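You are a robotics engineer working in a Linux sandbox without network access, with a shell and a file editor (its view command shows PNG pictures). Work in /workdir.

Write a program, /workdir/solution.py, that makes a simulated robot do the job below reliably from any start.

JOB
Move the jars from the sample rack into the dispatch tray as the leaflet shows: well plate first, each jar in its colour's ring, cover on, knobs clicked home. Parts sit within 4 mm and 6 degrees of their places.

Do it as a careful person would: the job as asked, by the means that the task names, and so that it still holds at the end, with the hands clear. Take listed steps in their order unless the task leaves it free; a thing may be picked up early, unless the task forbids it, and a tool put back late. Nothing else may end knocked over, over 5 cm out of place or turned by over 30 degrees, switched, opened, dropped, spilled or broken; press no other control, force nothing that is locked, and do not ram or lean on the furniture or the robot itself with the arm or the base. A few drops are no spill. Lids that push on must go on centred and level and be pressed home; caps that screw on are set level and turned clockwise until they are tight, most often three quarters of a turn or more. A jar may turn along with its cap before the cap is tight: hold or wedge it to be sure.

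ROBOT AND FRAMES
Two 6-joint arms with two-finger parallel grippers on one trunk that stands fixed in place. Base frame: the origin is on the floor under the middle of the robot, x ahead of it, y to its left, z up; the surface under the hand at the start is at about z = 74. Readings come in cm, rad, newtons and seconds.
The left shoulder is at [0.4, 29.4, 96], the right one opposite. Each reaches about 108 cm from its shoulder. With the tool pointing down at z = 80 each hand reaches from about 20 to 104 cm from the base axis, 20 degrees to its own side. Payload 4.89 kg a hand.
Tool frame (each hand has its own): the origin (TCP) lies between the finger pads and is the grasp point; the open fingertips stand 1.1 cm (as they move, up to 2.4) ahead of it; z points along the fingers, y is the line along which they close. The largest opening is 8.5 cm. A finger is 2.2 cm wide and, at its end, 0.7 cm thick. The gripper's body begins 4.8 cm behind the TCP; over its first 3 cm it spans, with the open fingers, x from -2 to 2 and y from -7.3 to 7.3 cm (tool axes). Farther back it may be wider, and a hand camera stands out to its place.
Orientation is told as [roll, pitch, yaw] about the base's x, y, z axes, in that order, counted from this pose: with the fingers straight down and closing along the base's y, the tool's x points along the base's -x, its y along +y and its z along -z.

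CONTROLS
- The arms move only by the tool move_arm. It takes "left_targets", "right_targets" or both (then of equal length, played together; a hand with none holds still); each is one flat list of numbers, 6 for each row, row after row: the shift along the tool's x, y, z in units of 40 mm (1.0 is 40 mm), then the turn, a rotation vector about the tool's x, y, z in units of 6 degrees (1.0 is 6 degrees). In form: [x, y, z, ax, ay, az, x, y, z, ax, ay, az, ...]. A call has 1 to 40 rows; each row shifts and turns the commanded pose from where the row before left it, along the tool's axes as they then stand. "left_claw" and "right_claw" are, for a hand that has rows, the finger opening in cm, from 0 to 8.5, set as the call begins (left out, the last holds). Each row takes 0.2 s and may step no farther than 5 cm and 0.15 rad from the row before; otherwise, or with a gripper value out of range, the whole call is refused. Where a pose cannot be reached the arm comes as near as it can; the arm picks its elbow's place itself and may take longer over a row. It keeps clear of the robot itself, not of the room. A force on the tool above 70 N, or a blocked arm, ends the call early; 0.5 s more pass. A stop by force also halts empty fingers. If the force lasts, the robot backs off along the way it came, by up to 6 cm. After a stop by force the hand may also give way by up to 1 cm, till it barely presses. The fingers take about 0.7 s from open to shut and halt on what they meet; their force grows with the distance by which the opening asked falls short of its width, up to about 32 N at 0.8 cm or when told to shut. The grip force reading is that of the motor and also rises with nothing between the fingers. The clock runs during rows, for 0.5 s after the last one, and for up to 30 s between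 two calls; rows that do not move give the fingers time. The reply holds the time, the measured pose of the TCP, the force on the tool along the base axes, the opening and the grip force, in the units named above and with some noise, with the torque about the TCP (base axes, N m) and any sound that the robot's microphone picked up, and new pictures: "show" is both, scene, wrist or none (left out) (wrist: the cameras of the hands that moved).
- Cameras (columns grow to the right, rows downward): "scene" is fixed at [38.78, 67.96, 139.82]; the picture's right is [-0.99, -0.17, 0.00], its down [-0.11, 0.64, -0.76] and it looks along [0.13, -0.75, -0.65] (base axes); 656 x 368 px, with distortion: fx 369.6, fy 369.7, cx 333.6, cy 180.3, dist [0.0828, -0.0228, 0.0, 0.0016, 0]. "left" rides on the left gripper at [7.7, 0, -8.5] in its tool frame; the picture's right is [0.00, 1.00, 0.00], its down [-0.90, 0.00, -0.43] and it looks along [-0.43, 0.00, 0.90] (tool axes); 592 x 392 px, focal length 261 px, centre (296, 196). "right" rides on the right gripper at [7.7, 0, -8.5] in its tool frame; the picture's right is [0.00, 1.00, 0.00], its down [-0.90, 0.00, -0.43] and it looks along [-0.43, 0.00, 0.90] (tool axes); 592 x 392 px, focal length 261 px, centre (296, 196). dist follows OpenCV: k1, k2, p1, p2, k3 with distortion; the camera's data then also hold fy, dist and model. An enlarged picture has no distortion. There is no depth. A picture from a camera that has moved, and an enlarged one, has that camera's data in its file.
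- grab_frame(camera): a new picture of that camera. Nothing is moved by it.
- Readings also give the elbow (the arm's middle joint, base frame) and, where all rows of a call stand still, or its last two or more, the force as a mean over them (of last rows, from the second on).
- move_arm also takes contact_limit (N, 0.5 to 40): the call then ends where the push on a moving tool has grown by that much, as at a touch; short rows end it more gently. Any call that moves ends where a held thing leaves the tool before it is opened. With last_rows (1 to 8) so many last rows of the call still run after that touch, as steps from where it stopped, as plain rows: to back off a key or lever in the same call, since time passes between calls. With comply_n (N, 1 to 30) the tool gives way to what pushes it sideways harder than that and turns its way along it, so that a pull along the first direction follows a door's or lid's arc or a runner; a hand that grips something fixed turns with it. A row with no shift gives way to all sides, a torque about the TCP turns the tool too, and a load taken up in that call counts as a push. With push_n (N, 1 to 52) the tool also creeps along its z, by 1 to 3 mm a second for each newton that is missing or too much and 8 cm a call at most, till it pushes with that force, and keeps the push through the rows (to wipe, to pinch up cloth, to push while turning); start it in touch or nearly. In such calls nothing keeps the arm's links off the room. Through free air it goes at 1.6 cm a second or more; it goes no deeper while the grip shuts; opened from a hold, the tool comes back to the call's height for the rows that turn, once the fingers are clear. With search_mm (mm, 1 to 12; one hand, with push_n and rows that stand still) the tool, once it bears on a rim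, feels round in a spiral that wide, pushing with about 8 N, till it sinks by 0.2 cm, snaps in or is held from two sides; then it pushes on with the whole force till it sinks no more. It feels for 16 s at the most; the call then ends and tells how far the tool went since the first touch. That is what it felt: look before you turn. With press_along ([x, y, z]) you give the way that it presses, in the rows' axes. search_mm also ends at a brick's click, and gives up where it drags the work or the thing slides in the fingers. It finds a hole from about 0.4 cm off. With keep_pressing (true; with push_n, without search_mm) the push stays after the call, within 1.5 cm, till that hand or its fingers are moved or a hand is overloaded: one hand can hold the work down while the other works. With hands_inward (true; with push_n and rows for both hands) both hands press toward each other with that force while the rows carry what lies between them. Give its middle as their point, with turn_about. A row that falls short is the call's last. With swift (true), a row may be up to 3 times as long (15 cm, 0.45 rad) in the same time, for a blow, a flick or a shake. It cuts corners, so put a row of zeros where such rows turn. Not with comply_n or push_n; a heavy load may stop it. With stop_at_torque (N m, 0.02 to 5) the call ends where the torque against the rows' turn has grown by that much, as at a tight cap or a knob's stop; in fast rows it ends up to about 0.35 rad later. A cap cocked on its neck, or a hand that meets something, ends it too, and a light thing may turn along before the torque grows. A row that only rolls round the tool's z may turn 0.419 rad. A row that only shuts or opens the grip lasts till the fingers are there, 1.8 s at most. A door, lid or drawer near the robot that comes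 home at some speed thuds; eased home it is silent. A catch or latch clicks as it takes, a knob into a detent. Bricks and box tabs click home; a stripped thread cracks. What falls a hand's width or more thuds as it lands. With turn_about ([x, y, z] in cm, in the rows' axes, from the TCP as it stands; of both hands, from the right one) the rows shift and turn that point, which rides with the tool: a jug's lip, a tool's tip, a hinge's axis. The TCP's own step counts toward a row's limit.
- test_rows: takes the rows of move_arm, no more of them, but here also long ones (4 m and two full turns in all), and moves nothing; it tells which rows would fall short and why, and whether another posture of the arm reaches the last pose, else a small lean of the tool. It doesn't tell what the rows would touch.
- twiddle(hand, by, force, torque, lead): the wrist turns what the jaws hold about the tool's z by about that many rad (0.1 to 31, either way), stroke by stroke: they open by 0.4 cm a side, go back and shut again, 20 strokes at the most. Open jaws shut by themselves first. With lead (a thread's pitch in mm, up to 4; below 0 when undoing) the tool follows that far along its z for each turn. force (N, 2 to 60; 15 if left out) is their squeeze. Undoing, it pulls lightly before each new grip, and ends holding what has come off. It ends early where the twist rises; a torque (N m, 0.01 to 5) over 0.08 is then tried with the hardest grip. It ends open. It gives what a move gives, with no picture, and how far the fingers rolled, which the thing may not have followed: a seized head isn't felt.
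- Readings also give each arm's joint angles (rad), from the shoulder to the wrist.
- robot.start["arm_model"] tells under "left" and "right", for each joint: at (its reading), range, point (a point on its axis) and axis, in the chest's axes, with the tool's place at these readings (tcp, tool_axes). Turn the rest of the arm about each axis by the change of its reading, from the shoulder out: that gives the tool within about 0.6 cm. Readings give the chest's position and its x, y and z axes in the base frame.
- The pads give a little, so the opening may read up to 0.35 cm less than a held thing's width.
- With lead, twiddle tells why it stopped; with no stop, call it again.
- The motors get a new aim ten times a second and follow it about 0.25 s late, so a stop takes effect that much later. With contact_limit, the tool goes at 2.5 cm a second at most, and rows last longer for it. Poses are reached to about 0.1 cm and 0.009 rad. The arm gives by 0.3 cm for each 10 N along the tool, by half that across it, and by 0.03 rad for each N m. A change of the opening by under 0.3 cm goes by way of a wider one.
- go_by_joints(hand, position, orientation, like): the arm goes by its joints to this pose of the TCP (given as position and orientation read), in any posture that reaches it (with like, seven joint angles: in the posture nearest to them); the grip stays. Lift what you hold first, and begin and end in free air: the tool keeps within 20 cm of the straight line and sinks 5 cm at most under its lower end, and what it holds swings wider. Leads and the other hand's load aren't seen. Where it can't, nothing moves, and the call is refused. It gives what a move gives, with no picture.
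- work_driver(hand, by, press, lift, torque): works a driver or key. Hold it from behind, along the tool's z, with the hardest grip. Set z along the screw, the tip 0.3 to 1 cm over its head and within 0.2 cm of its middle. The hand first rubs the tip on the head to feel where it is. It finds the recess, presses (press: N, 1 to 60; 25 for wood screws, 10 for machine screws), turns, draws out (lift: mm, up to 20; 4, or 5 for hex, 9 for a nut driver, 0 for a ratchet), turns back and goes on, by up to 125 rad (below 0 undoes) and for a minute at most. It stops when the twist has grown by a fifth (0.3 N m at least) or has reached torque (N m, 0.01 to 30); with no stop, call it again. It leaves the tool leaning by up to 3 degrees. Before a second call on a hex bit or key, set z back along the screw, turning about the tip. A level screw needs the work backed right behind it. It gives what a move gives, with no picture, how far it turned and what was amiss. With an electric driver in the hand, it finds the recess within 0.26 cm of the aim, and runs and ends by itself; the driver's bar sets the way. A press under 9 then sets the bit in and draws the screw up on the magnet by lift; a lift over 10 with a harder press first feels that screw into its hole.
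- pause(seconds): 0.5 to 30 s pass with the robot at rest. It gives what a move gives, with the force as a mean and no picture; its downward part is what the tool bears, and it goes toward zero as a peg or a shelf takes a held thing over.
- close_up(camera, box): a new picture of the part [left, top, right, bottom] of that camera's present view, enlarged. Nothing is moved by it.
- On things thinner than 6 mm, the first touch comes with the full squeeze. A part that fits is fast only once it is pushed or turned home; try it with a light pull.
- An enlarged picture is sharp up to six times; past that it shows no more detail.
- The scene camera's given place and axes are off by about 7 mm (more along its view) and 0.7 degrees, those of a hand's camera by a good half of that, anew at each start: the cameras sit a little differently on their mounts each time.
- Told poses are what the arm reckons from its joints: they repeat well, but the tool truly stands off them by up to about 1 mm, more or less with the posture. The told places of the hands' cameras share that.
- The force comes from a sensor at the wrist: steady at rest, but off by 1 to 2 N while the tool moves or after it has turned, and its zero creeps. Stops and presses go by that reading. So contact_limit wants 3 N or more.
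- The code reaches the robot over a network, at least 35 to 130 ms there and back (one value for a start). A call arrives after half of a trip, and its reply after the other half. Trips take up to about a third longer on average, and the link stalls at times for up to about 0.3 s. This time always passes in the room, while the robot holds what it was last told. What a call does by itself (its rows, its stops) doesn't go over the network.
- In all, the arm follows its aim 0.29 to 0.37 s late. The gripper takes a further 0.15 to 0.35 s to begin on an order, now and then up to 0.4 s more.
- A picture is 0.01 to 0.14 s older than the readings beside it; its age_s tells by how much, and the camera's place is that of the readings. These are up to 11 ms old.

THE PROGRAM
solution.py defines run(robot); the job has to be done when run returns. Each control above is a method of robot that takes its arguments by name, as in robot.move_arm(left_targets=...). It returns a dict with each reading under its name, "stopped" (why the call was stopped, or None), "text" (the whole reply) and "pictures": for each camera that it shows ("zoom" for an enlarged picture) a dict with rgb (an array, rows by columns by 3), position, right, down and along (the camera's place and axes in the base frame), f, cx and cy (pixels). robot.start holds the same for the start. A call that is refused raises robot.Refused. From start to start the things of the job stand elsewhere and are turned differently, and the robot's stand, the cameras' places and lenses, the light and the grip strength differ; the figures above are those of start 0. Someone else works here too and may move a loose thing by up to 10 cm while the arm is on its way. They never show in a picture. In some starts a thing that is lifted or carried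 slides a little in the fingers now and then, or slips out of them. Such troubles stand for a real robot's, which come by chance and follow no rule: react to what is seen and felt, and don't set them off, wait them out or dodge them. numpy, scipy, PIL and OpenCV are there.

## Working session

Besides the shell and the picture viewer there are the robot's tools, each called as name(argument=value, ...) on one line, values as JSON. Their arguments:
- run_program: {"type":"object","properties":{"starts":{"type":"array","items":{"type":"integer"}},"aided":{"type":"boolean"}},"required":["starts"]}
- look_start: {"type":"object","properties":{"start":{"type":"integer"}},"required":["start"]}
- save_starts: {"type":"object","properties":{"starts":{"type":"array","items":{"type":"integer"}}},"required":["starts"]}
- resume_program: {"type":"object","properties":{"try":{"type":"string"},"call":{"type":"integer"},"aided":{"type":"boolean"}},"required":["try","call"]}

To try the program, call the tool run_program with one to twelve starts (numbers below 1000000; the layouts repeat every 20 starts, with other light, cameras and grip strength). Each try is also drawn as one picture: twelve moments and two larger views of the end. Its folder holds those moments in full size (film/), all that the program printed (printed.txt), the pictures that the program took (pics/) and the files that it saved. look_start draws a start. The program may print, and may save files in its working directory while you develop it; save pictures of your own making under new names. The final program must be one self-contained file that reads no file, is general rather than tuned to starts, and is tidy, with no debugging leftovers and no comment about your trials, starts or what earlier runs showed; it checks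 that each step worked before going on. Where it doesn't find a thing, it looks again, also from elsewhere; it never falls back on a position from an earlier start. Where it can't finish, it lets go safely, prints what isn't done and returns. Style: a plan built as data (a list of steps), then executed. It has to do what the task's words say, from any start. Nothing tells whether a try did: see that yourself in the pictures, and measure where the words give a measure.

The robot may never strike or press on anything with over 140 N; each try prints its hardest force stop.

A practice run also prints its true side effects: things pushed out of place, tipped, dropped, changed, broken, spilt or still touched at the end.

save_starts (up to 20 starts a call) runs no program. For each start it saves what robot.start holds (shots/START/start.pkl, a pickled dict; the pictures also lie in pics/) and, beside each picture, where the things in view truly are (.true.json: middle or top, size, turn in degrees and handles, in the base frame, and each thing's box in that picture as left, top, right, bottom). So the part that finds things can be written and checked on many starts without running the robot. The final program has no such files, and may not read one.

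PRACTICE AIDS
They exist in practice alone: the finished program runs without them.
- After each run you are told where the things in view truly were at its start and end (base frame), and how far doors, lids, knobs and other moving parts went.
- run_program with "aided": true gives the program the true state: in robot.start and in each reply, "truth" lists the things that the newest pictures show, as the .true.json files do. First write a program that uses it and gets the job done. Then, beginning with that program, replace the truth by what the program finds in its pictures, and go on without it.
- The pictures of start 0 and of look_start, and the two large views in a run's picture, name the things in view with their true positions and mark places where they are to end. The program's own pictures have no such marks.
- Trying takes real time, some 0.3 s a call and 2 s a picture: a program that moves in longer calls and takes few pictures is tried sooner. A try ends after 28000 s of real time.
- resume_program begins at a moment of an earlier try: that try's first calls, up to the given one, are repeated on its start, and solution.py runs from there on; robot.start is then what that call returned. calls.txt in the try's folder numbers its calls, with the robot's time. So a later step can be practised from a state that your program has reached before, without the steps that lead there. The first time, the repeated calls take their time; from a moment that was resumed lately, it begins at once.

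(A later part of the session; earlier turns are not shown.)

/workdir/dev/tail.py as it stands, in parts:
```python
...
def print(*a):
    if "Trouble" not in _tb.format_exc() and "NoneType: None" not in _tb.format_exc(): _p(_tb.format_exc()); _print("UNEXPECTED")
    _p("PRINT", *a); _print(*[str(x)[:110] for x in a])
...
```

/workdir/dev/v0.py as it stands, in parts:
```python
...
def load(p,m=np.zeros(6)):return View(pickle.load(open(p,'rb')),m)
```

```bash
cd /workdir/runs; ls 044_start160/pics | tail -8; cat 044_start160/printed.txt | cut -c1-200 | tail -5; cd ..; grep -n -E "^def |^class |^    def |^[A-Z_]+ ?=|^[A-Z_, ]+ =" solution.py
```

```text
290_right.json
290_right.png
291_zoom.json
291_zoom.png
294_zoom.json
294_zoom.png
300_right.json
300_right.png
The tray is packed.
20:class Trouble(Exception):
27:UP = np.array([0.0, 0.0, 1.0])
30:def length(vectors):
34:def unit(vectors):
38:def wrapped(angle):
42:def ramp(value, zero, one):
46:def frame(position=(0, 0, 0), yaw=0.0, pitch=0.0, roll=0.0):
53:def motion(step):
61:def step_between(start, end):
67:def close(pose, other, distance, angle):
72:def raised(pose, height):
78:def placed(pose, points):
84:def heading(pose):
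88:def apart(pose, other):
92:def level(pose, height=0.0):
96:def lean(pose):
100:def standing(pose):
105:def circle(radius, count, centre=(0, 0)):
110:def lattice(*spans, pitch):
116:def at_height(points, height):
123:WELLS = {"red": (-7.8, 2.7), "orange": (-2.6, 2.7), "yellow": (2.6, 2.7), "green": (7.8, 2.7),
125:INKS = {"red": (0.85, 0.25, 0.2), "orange": (1.1, 0.6, 0.15), "yellow": (1.1, 1.0, 0.2),
128:POST_X = 11.9
129:TRAY_FLOOR, TRAY_RIM, POST_SHOULDER, POST_TOP = 0.7, 2.2, 5.9, 7.2
130:PLATE_TOP, JAR_TOP, KNOB_TOP, COVER_SHEET, COVER_TOP = 1.4, 5.2, 1.8, 0.4, 2.6
131:LEAFLET_SLOPE, LEAFLET_DEPTH = np.radians(62), 21.0
134:class Patch(NamedTuple):
141:class Outline(NamedTuple):
149:class Skin(NamedTuple):
155:    def areas(self, directions):
161:class Solid(NamedTuple):
167:    def distance(self, points):
173:    def at(self, pose):
176:    def points(self):
183:def block(size_x, size_y, top):
187:def column(radius, top, x=0.0):
191:def edge(points, outward, height, contrast, rounding=0.0, wall=None):
200:def round_edge(radius, height, contrast, centre=(0, 0), **form):
204:def rectangle(size_x, size_y, corner, pitch):
217:def border(size_x, size_y):
221:def joined(*outlines):
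225:def revolved(colour, pitch, *profile):
238:def printed(colour, left, right, up):
244:class Grip(NamedTuple):
253:class Shape(NamedTuple):
265:    def screens(self, pose, solids):
269:TRAY = Shape(
278:KEYED_TRAY = TRAY._replace(
283:PLATE = Shape(
291:COVER = Shape(
304:CLOSED_TRAY = TRAY._replace(
312:KNOB = Shape(
323:RACK = Shape(
330:LEAFLET = Shape(
340:def jar_shape(colour):
357:HUES = {
369:GAMMA = 2.2
372:def white_of(rgb):
383:def balanced(rgb, white):
391:def camera_pose(picture):
399:class Lens(NamedTuple):
405:    def of(cls, picture):
409:    def rays(self, pixels):
413:class Sight:
416:    def __init__(self, lens, camera, tool, fingers):
420:    def pixels(self, points):
425:    def pixel_size(self, points):
428:    def shows(self, points, solids=()):
446:class View(Sight):
449:    def __init__(self, picture, camera, tool, fingers, white=None):
456:    def sample(self, image, points):
462:    def unobstructed(self):
472:    def _hsv(self):
476:    def likeness(self, colour):
498:def colour_match(view, shape, pose, solids=()):
509:def scan(view, shape, centre, span, pitch, yaws, base):
531:def search(view, shape, count=1, base=0.0):
553:class Fit(NamedTuple):
559:    def doubt(self, point):
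565:def silhouette(view, outline, pose):
567:    def grazed(balls):
576:def edge_offsets(view, points, across, contrast, window, by_ratio=False):
578:    def slope_of(values):
599:def fit(view, shape, guess, freedom, window, solids=()):
628:def best_fit(view, shape, guess, freedom, solids=()):
642:def leaning_fit(view, shape):
653:def disc(radius):
657:def prominence(view, colour, points):
667:def evidence_of(view, colour, spot):
678:def attitude(views, shape, spot):
686:    def tally(poses):
696:    def improved(poses, pivot):
717:FINGERS_DOWN = np.diag([-1.0, 1.0, -1.0, 1.0])
718:CAMERA_MOUNT = frame((7.7, 0, -8.5), pitch=-0.4447) @ frame(yaw=np.pi / 2)
719:FULL_OPENING = 8.5
720:TABLE_HEIGHT = 74.0
723:def fingertip(opening):
728:def finger_balls(opening):
743:BODY_BALLS = np.array([(0, 0, -10.2, 4.1), (0, 0, -13, 4.3), (0, 0, -16, 4.6), (0, 0, -20, 4.8),
747:class Posture(NamedTuple):
754:class Hand:
757:    UPPER_ARM, FOREARM, WRIST, TOOL, SIDESTEP = 42.5, 39.2, 10.0, 24.2, 13.3
758:    GIVE = 0.042  # cm for each newton along the tool
760:    def __init__(self, robot, side):
777:    def read(self, reply):
784:    def parked(self):
787:    def distance(self, pose):
790:    def inward(self, pose):
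794:    def posture(self, poses):
819:    def balls(self, poses, opening, with_load=False):
830:    def line(self, start, end, stride, eased=False):
847:    def send(self, poses, **options):
857:    def move(self, *goals, stride=4.7):
874:    def back_off(self, way):
880:    def feel_to(self, goal, force=5):
886:    def press(self, force, search=None):
896:    def click_home(self):
906:    def set_opening(self, opening):
910:    def check_hold(self):
916:    def sight(self, tool):
919:    def develop(self, picture, sight, white=None):
922:    def look(self):
928:    def zoom(self, points, margin):
943:class Thing:
952:    def solids(self, pose=None):
955:    def landmarks(self, pose=None):
960:class Sighting(NamedTuple):
965:def freedom_of(shape, rise=0.0, tilt=0.0):
970:class Table:
973:    def __init__(self):
986:    def solids(self, without=()):
990:    def screens(self, hand, thing, tool):
999:    def room(self, balls, without):
1008:    def vacant(self, thing, pose):
1015:    def put(self, thing, pose):
1027:    def sightings(self, view, thing, screens=()):
1043:    def take_stock(self, views, things, screens=()):
1061:    def blobs(self, views, thing):
1077:    def bare_spots(self, thing, near):
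1086:    def berths(self, thing):
1094:    def carve_cloth(self, views, afresh=False):
1111:SURVEY_HEIGHT = 34.0
1112:SURVEY_TURNS = (0.0, 1.2, -1.2)
1113:SURVEY_PLACES = {"left": [(40, 28), (62, 30), (76, 20), (58, 2), (36, 0)],
1115:PICTURE_AIMS = np.array([(0.5, 0.36), (0.5, 0.2), (0.3, 0.28), (0.7, 0.28), (0.5, 0.48)])
1116:PICTURE_TILTS = (0, -0.35, 0.3)
1117:CALIBRATION_STATIONS = [(12, 26, 0), (0, 26, 0), (0, 9.5, 0), (0, 9.5, np.pi), (0, 26, np.pi)]
1120:def crowding(room):
1125:def headroom(balls):
1130:class Worker:
1133:    def __init__(self, robot):
1138:    def other(self, hand):
1141:    def nearest(self, thing):
1146:    def effort(self, hand, poses):
1157:    def route(self, hand, goal):
1197:    def go(self, hand, goal):
1203:    def park(self, hand):
1207:    def travel(self, hand, goal):
1211:    def viewpoints(self, hand, thing, landmarks, heights, earlier):
1233:    def face(self, hand, thing, landmarks, heights, earlier=()):
1245:    def look_at(self, hand, thing, heights=(24, 32), earlier=()):
1249:    def overview(self, hand, turn=0.0):
1258:    def survey(self, hands, wanted, turns=SURVEY_TURNS):
1272:    def find(self, hand, thing):
1287:    def places_of(self, thing):
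1298:    def find_fallen(self, thing):
1312:    def find_leaning(self, thing):
1323:    def measure(self, hand, view, thing, freedom=None, guess=None):
1334:    def calibration_poses(self, hand):
1351:    def calibrate(self, hand):
1385:DETOUR = 6.0  # the cost of setting a thing down and taking it anew
1386:STEEPEST = np.radians([-38, 54])  # that the hand can lean, either way, to set a thing down
1389:def grasp_at(grip, yaw, tilt):
1396:def resting(shape, hold):
1403:class Seat(NamedTuple):
1410:    def pose(self):
1414:class Handler(Worker):
1417:    def best_of(self, hand, poses, opening, without, costs=0.0):
1432:    def grasp_for(self, hand, thing):
1440:    def rescue_for(self, hand, thing):
1457:    def delivery_for(self, hand, thing, hold, seat):
1463:    def approach(self, hand, thing):
1498:    def pick(self, hand, thing):
1510:    def lift(self, hand, thing):
1519:    def close_view(self, hand, thing, pose):
1522:    def check_grip(self, hand):
1534:    def let_go(self, hand):
1542:    def set_down(self, hand):
1557:    def handiest(self, choose, thing):
1562:    def make_room(self, thing):
1577:    def stand_up(self, thing):
1591:    def retrieve(self, thing):
1605:    def fetch(self, thing, seat):
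1625:    def locate_tray(self, hand, earlier=()):
1641:    def tray_in_place(self, hand, view, part):
1649:    def line_up(self, hand, seat):
1670:    def is_home(self, hand, seat):
1676:    def insert(self, thing, seat):
1698:    def confirm(self, hand, thing, seat, view):
1719:class Job(Handler):
1722:    def get_ready(self):
1732:    def seat_plate(self):
1738:    def find_the_rest(self):
1747:    def well(self, colour):
1750:    def seat_jar(self, colour):
1753:    def check_jars(self):
1761:    def seat_cover(self):
1767:    def seat_knob(self, end):
1773:    def check_knobs(self):
1782:    def free_hands(self):
1787:    def stand_clear(self):
1794:class Step(NamedTuple):
1800:PLAN = [
1812:ATTEMPTS = 8
1815:def carry_out(step, job):
1827:def run(robot):
```

```bash
cd /workdir; sed -n '1700,1836p' solution.py; sed -n '20,75p' runs/044_start155/calls.txt
```

```text
        views = [view]
        for attempt in range(3):
            if attempt:
                views.append(self.locate_tray(hand, views))
            pose = self.measure(hand, views[-1], thing, guess=seat.pose)
            if pose is None and thing in self.table.small:
                self.face(hand, thing, thing.landmarks(seat.pose), (17, 22), views)
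                enlarged = hand.zoom(thing.landmarks(seat.pose), 1.0)
                pose = self.measure(hand, enlarged, thing, guess=seat.pose)
            if (pose is not None and self.tray_in_place(hand, views[-1], seat.base)
                    and apart(pose, seat.pose) < 0.35):
                thing.pose, thing.packed = pose, True
                return
        thing.packed, thing.fallen = False, True
        raise Trouble(f"the {thing.name} is not seen in its place")


# ---------------------------------------------------------------- the steps

class Job(Handler):
    """The steps of the packing; each raises Trouble unless it sees that it has worked."""

    def get_ready(self):
        table, hand = self.table, self.left
        for each in self.hands:
            each.move(raised(each.aim, max(SURVEY_HEIGHT - each.aim[2, 3], 0)))
        self.survey([hand], [table.leaflet, table.tray, table.plate])
        self.calibrate(hand)
        views = [hand.develop(view.picture, view) for view in self.overviews[hand]]
        self.overviews[hand] = views
        table.take_stock(views, [thing for thing in table.things if thing is not table.plate])

    def seat_plate(self):
        self.locate_tray(self.left)
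        self.table.tray.shape = TRAY
        seat = Seat(self.table.tray, (0, 0, TRAY_FLOOR), POST_TOP - TRAY_FLOOR)
        self.insert(self.table.plate, seat)

    def find_the_rest(self):
        if not self.right.calibrated:
            self.calibrate(self.right)
        if self.right not in self.overviews:
            self.survey([self.right], [thing for thing in self.table.small if thing.lost])
        for thing in self.table.small:
            if thing.lost:
                self.retrieve(thing)

    def well(self, colour):
        return Seat(self.table.plate, (*WELLS[colour], 0), PLATE_TOP)

    def seat_jar(self, colour):
        self.insert(self.table.jars[colour], self.well(colour))

    def check_jars(self):
        for colour, jar in self.table.jars.items():
            if not jar.packed:
                self.seat_jar(colour)
        view = self.locate_tray(self.left)
        for colour, jar in self.table.jars.items():
            self.confirm(self.left, jar, self.well(colour), view)

    def seat_cover(self):
        self.table.tray.shape = TRAY
        self.locate_tray(self.left)
        seat = Seat(self.table.tray, (0, 0, POST_SHOULDER), POST_TOP - POST_SHOULDER)
        self.insert(self.table.cover, seat)

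    def seat_knob(self, end):
        height, knobs = POST_SHOULDER + COVER_SHEET, self.table.knobs
        seat = Seat(self.table.tray, (end * POST_X, 0, height), POST_TOP - height)
        if not any(knob.packed and apart(knob.pose, seat.pose) < 2 for knob in knobs):
            self.insert(next(knob for knob in knobs if not knob.packed), seat)

    def check_knobs(self):
        hand, views, unseen = self.nearest(self.table.tray), [], self.table.knobs
        for _ in range(3):
            views.append(self.locate_tray(hand, views))
            unseen = [knob for knob in unseen if colour_match(views[-1], KNOB, knob.pose) < 0.7]
            if not unseen:
                return
        raise Trouble("a knob is not seen on its post")

    def free_hands(self):
        for hand in self.hands:
            if hand.held:
                self.set_down(hand)

    def stand_clear(self):
        for hand in self.hands:
            self.park(hand)


# ---------------------------------------------------------------- the plan

class Step(NamedTuple):
    title: str
    action: Callable
    arguments: tuple = ()


PLAN = [
    Step("find the tray and the well plate", Job.get_ready),
    Step("set the well plate into the tray", Job.seat_plate),
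    Step("find the jars and the knobs", Job.find_the_rest),
    *[Step(f"set the {colour} jar into its ring", Job.seat_jar, (colour,)) for colour in WELLS],
    Step("see every jar in its ring", Job.check_jars),
    Step("put the cover on", Job.seat_cover),
    Step("click the first knob home", Job.seat_knob, (-1,)),
    Step("click the second knob home", Job.seat_knob, (1,)),
    Step("see both knobs on their posts", Job.check_knobs),
    Step("take the hands away", Job.stand_clear),
]
ATTEMPTS = 8


def carry_out(step, job):
    """Try a step, with empty hands each time, till it works; tells whether it did."""
    for _ in range(ATTEMPTS):
        try:
            job.free_hands()
            step.action(job, *step.arguments)
            return True
        except Exception as trouble:  # whatever it is, the hands must still let go safely
            print(f"While trying to {step.title}: {trouble}.")
    return False


def run(robot):
    job, undone = Job(robot), list(PLAN)
    while undone and carry_out(undone[0], job):
        undone.pop(0)
    if undone and carry_out(undone[-1], job):
        undone.pop()
    if undone:
        print("Not done: " + "; ".join(step.title for step in undone) + ".")
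    else:
        print("The tray is packed.")
20 61.0 s move_arm
21 61.1 s close_up
22 63.9 s move_arm
23 63.9 s close_up
24 83.8 s move_arm
25 83.9 s grab_frame
26 85.5 s move_arm
27 89.5 s move_arm
28 89.5 s grab_frame
29 91.6 s move_arm
30 93.4 s move_arm
31 93.5 s grab_frame
32 95.2 s move_arm
33 96.9 s move_arm
34 97.7 s move_arm
35 101.5 s move_arm
36 101.6 s grab_frame
37 104.9 s move_arm
38 104.9 s grab_frame
39 108.6 s move_arm
40 111.0 s move_arm
41 111.1 s grab_frame
42 113.2 s move_arm
43 115.1 s move_arm
44 115.2 s grab_frame
45 116.9 s move_arm
46 119.0 s move_arm
47 122.5 s move_arm
48 122.6 s grab_frame
49 125.9 s move_arm
50 126.0 s grab_frame
51 129.1 s move_arm
52 131.5 s move_arm
53 131.6 s grab_frame
54 133.6 s move_arm
55 135.5 s move_arm
56 135.6 s grab_frame
57 137.5 s move_arm
58 139.2 s move_arm
59 146.1 s move_arm
60 146.2 s grab_frame
61 146.3 s grab_frame
62 148.1 s move_arm
63 153.1 s move_arm
64 153.2 s grab_frame
65 155.1 s move_arm
66 157.2 s move_arm
67 159.8 s move_arm
68 159.8 s grab_frame
69 165.9 s move_arm
70 171.2 s move_arm
71 171.3 s close_up
72 173.5 s move_arm
73 173.6 s close_up
74 176.2 s move_arm
75 176.2 s close_up
```

View /workdir/runs/044_start160/pics/300_right.png

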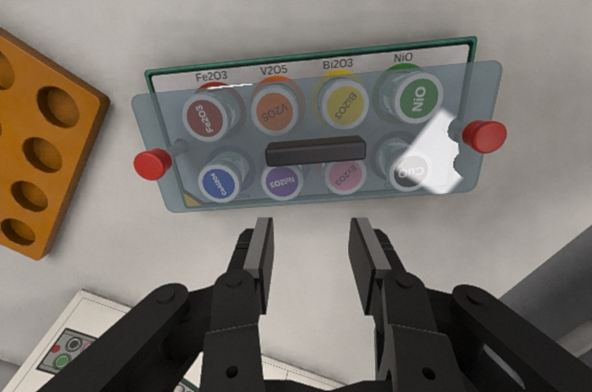

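```bash
cd /workdir; sed -n '845,916p;1496,1520p;1674,1698p' solution.py
```

```text
        return poses @ FINGERS_DOWN

    def send(self, poses, **options):
        """One call of move_arm through these poses."""
        steps = np.array([step_between(*pair) for pair in zip([self.aim, *poses], poses)])
        rows = np.c_[steps[:, :3] / 4, np.degrees(steps[:, 3:]) / 6]
        reply = self.robot.move_arm(**{f"{self.side}_targets": rows.ravel().tolist()}, **options)
        self.read(reply)
        self.snapped |= bool(re.search(r"heard:.*(snap|click)", reply["text"]))
        self.aim = self.pose if reply["stopped"] else poses[-1]
        return reply

    def move(self, *goals, stride=4.7):
        """Go through free air by these poses."""
        stride = min(stride, 3.6) if self.held else stride
        origin = self.aim
        poses = [pose for start, end in zip([origin, *goals], goals)
                 for pose in self.line(start, end, stride, eased=True)] + [goals[-1]]
        for first in range(0, len(poses), 40):
            stopped = self.send(poses[first:first + 40])["stopped"]
            self.check_hold()
            if stopped:
                raise Trouble(f"the {self.side} arm was stopped: {stopped}")
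        miss = step_between(self.aim, self.pose)
        self.aim = self.aim @ motion(miss * (0.2 if length(miss[:3]) < 0.2 else 1))
        if length(miss[:3]) > 1 or length(miss[3:]) > 0.06:
            self.back_off([origin, *poses])
            raise Trouble(f"the {self.side} arm fell short of its goal")

    def back_off(self, way):
        """Go a little back along the way that has led to the edge of the arm's reach."""
        self.dead_ends.append(way[-1])
        reached = np.argmin([length(step_between(pose, self.pose)) for pose in way])
        self.send(self.line(self.aim, way[max(reached - 3, 0)], 2))

    def feel_to(self, goal, force=5):
        """Go slowly toward a pose and stop at a touch; gives how far short of it that was."""
        self.send([*self.line(self.aim, goal, 0.45), goal][:40], contact_limit=force)
        self.check_hold()
        return self.pose[2, 3] - goal[2, 3]

    def press(self, force, search=None):
        """Push straight down; with search, in mm, feel round for a hole while doing so."""
        options = {"search_mm": search} if search else {}
        down = (-self.aim[2, :3]).tolist()
        reply = self.send([self.aim] * 3, push_n=force, press_along=down, **options)
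        if not reply["stopped"]:  # the arm has given way: take the push off again
            self.aim = raised(self.pose, -self.GIVE * reply[f"{self.side}_force"][2])
            self.send([self.pose])
        self.check_hold()

    def click_home(self):
        """Press the held part down till it has been heard to snap in, or resists a light pull."""
        for force in (14, 25, 35):
            self.press(force)
            if self.snapped:
                return
        if self.feel_to(raised(self.aim, 0.4), 3) > -0.25:
            raise Trouble(f"the {self.held.name} does not click home")
        self.press(14)

    def set_opening(self, opening):
        if abs(opening - self.width) > 0.15:
            self.send([self.aim] * 2, **{f"{self.side}_claw": float(opening)})

    def check_hold(self):
        if self.held and self.width < self.held.shape.grip.width - 0.8:
            thing, self.held = self.held, None
            thing.pose, thing.lost, thing.fallen = self.pose @ self.hold, True, True
            raise Trouble(f"the {thing.name} has left the fingers")

    def sight(self, tool):
        raise Trouble(f"the {thing.name} could not be approached")

    def pick(self, hand, thing):
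        hand.set_opening(thing.shape.grip.opening)
        if hand.feel_to(self.approach(hand, thing)) > 0.4:
            raise Trouble(f"the fingers met something above the {thing.name}")
        view = self.close_view(hand, thing, thing.pose)
        result = fit(view, thing.shape, thing.pose, freedom_of(thing.shape, 0.2), 0.3)
        if result.support < 0.65 or not close(result.pose, thing.pose, 0.5, 0.1):
            thing.lost = True
            raise Trouble(f"the {thing.name} is no longer between the fingers")
        thing.pose = result.pose
        self.lift(hand, thing)

    def lift(self, hand, thing):
        grip = thing.shape.grip
        hand.set_opening(grip.width - 1.2)
        if not -0.6 < hand.width - grip.width < 0.3:
            raise Trouble(f"the fingers did not close on the {thing.name}")
        hand.held, hand.hold, thing.packed = thing, inverse(hand.pose) @ thing.pose, False
        hand.hold[1, 3], hand.snapped = 0, False
        hand.move(raised(hand.aim, 2.5), stride=1)

    def close_view(self, hand, thing, pose):
        return hand.zoom(thing.landmarks(pose), 1.4) if thing in self.table.small else hand.look()
        return hand.snapped or (hand.pose @ hand.hold)[2, 3] - seat.pose[2, 3] < 0.28

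    def insert(self, thing, seat):
        """Take a thing and let it down into its seat."""
        hand = self.fetch(thing, seat)
        goal = self.line_up(hand, seat)
        hand.move(raised(goal, hand.pose[2, 3] - goal[2, 3]), stride=2)
        short = hand.feel_to(raised(goal, -0.3), 6)
        if short > seat.entry + 1:
            raise Trouble(f"the {thing.name} met something above its place")
        if short > 0.45 or not self.is_home(hand, seat):
            hand.press(8, search=4)
            if not self.is_home(hand, seat):
                raise Trouble(f"the {thing.name} did not go home")
        if thing in self.table.knobs:
            hand.click_home()
            thing.packed = True
        self.let_go(hand)
        if thing is self.table.cover:
            self.table.tray.shape = CLOSED_TRAY
        if not thing.packed:
            self.confirm(hand, thing, seat,
                         hand.look() if thing in self.table.small else self.locate_tray(hand))

    def confirm(self, hand, thing, seat, view):
```

```bash
cd /workdir; cat > /tmp/knob160.py <<'E'
import json, numpy as np, cv2
d=json.load(open('runs/044_start160/pics/300_right.json')); print({k:d[k] for k in d})
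im=cv2.imread('runs/044_start160/pics/300_right.png').astype(int)
P,R,D,A=(np.array(d[k],float) for k in('position','right','down','along'))
f,cx,cy=d['f'],d['cx'],d['cy']
def pr(p):
    q=p-P; return np.array([cx+f*q@R/(q@A), cy+f*q@D/(q@A)])
red=((im[...,2]>1.9*im[...,1])&(im[...,2]>60)).astype(np.uint8)
n,lab,st,cen=cv2.connectedComponentsWithStats(red)
a=np.radians(125.4); u=np.array([np.cos(a),np.sin(a)])
for e in(1,-1):
    xy=np.array([43.9,3.85])+e*11.9*u
    p=pr(np.r_[xy,81.2]); hi=pr(np.r_[xy,81.6])
    i=min((i for i in range(1,n) if st[i,4]>300),key=lambda i:np.linalg.norm(cen[i]-p))
    print(xy.round(1),'home',p.round(1),'4mm high shifts by',(hi-p).round(1),'seen minus home',(cen[i]+.5-p).round(1),'cm/px',round(((np.r_[xy,81.2]-P)@A)/f,3))
E
python /tmp/knob160.py; ls runs/044_start160/pics | grep -c true
```

```text
{'position': [39.1, 0.71, 100.11], 'right': [-0.5055, 0.8628, -0.0026], 'down': [0.7795, 0.458, 0.4275], 'along': [0.3701, 0.2141, -0.904], 'f': 261.4, 'cx': 296.0, 'cy': 196.0, 'age_s': 0.044}
[37.  13.6] home [463.  143.4] 4mm high shifts by [3.2 1.4] seen minus home [21.9 -7.4] cm/px 0.073
[50.8 -5.9] home [145.5 170.2] 4mm high shifts by [-2.8  1.8] seen minus home [ 7.  -6.1] cm/px 0.077
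0
```

```bash
cd /workdir; cat > /tmp/knob160b.py <<'E'
import json, numpy as np, cv2
from scipy.optimize import least_squares
from scipy.spatial.transform import Rotation as Ro
d=json.load(open('runs/044_start160/pics/300_right.json'))
bgr=cv2.imread('runs/044_start160/pics/300_right.png'); im=bgr.astype(int)
P=np.array(d['position']); M=np.array([d['right'],d['down'],d['along']]); f,cx,cy=d['f'],d['cx'],d['cy']
red=((im[...,2]>1.9*im[...,1])&(im[...,2]>60)).astype(np.uint8)
n,lab,st,cen=cv2.connectedComponentsWithStats(red)
kA=cen[lab[135,487]]+.5; kB=cen[lab[163,150]]+.5
# lid centres as read from the picture, with their true places
lids={(46.2,-4.1):(206.5,118),(43.2,.2):(274,110.5),(40.2,4.4):(344,104),(37.2,8.6):(419,96.5),
      (50.6,-1.1):(219,184),(47.7,3.3):(281,180),(44.6,7.4):(344,176),(41.7,11.8):(412,172)}
X=np.array([(*k,79.9) for k in lids]); U=np.array(list(lids.values()))
def pr(x,p):
    q=Ro.from_rotvec(x[3:6]).apply((np.atleast_2d(p)-P-x[:3])@M.T); return np.c_[cx+f*q[:,0]/q[:,2],cy+f*q[:,1]/q[:,2]]
r=least_squares(lambda x:np.r_[(pr(x,X)-U).ravel(),x[:3]/.6,x[3:]/.012],np.zeros(6))
print('cam fix',r.x.round(3),'rms px',np.sqrt(((pr(r.x,X)-U)**2).mean()).round(2))
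for name,xy,k in(('known',(37.0,13.5),kA),('unlisted',(50.8,-5.8),kB)):
    s=least_squares(lambda z:(pr(r.x,[*xy,z[0]])[0]-k),[81.5]); print(name,'head z',s.x.round(2),'res px',s.fun.round(1))
E
python /tmp/knob160b.py; cmp solution.py /tmp/final_v5.py && echo unchanged
```

```text
cam fix [ 0.839  0.032 -0.274 -0.002  0.023  0.005] rms px 0.99
known head z [81.5] res px [ 0.3 -0.9]
unlisted head z [81.57] res px [0.1 0.2]
unchanged
```

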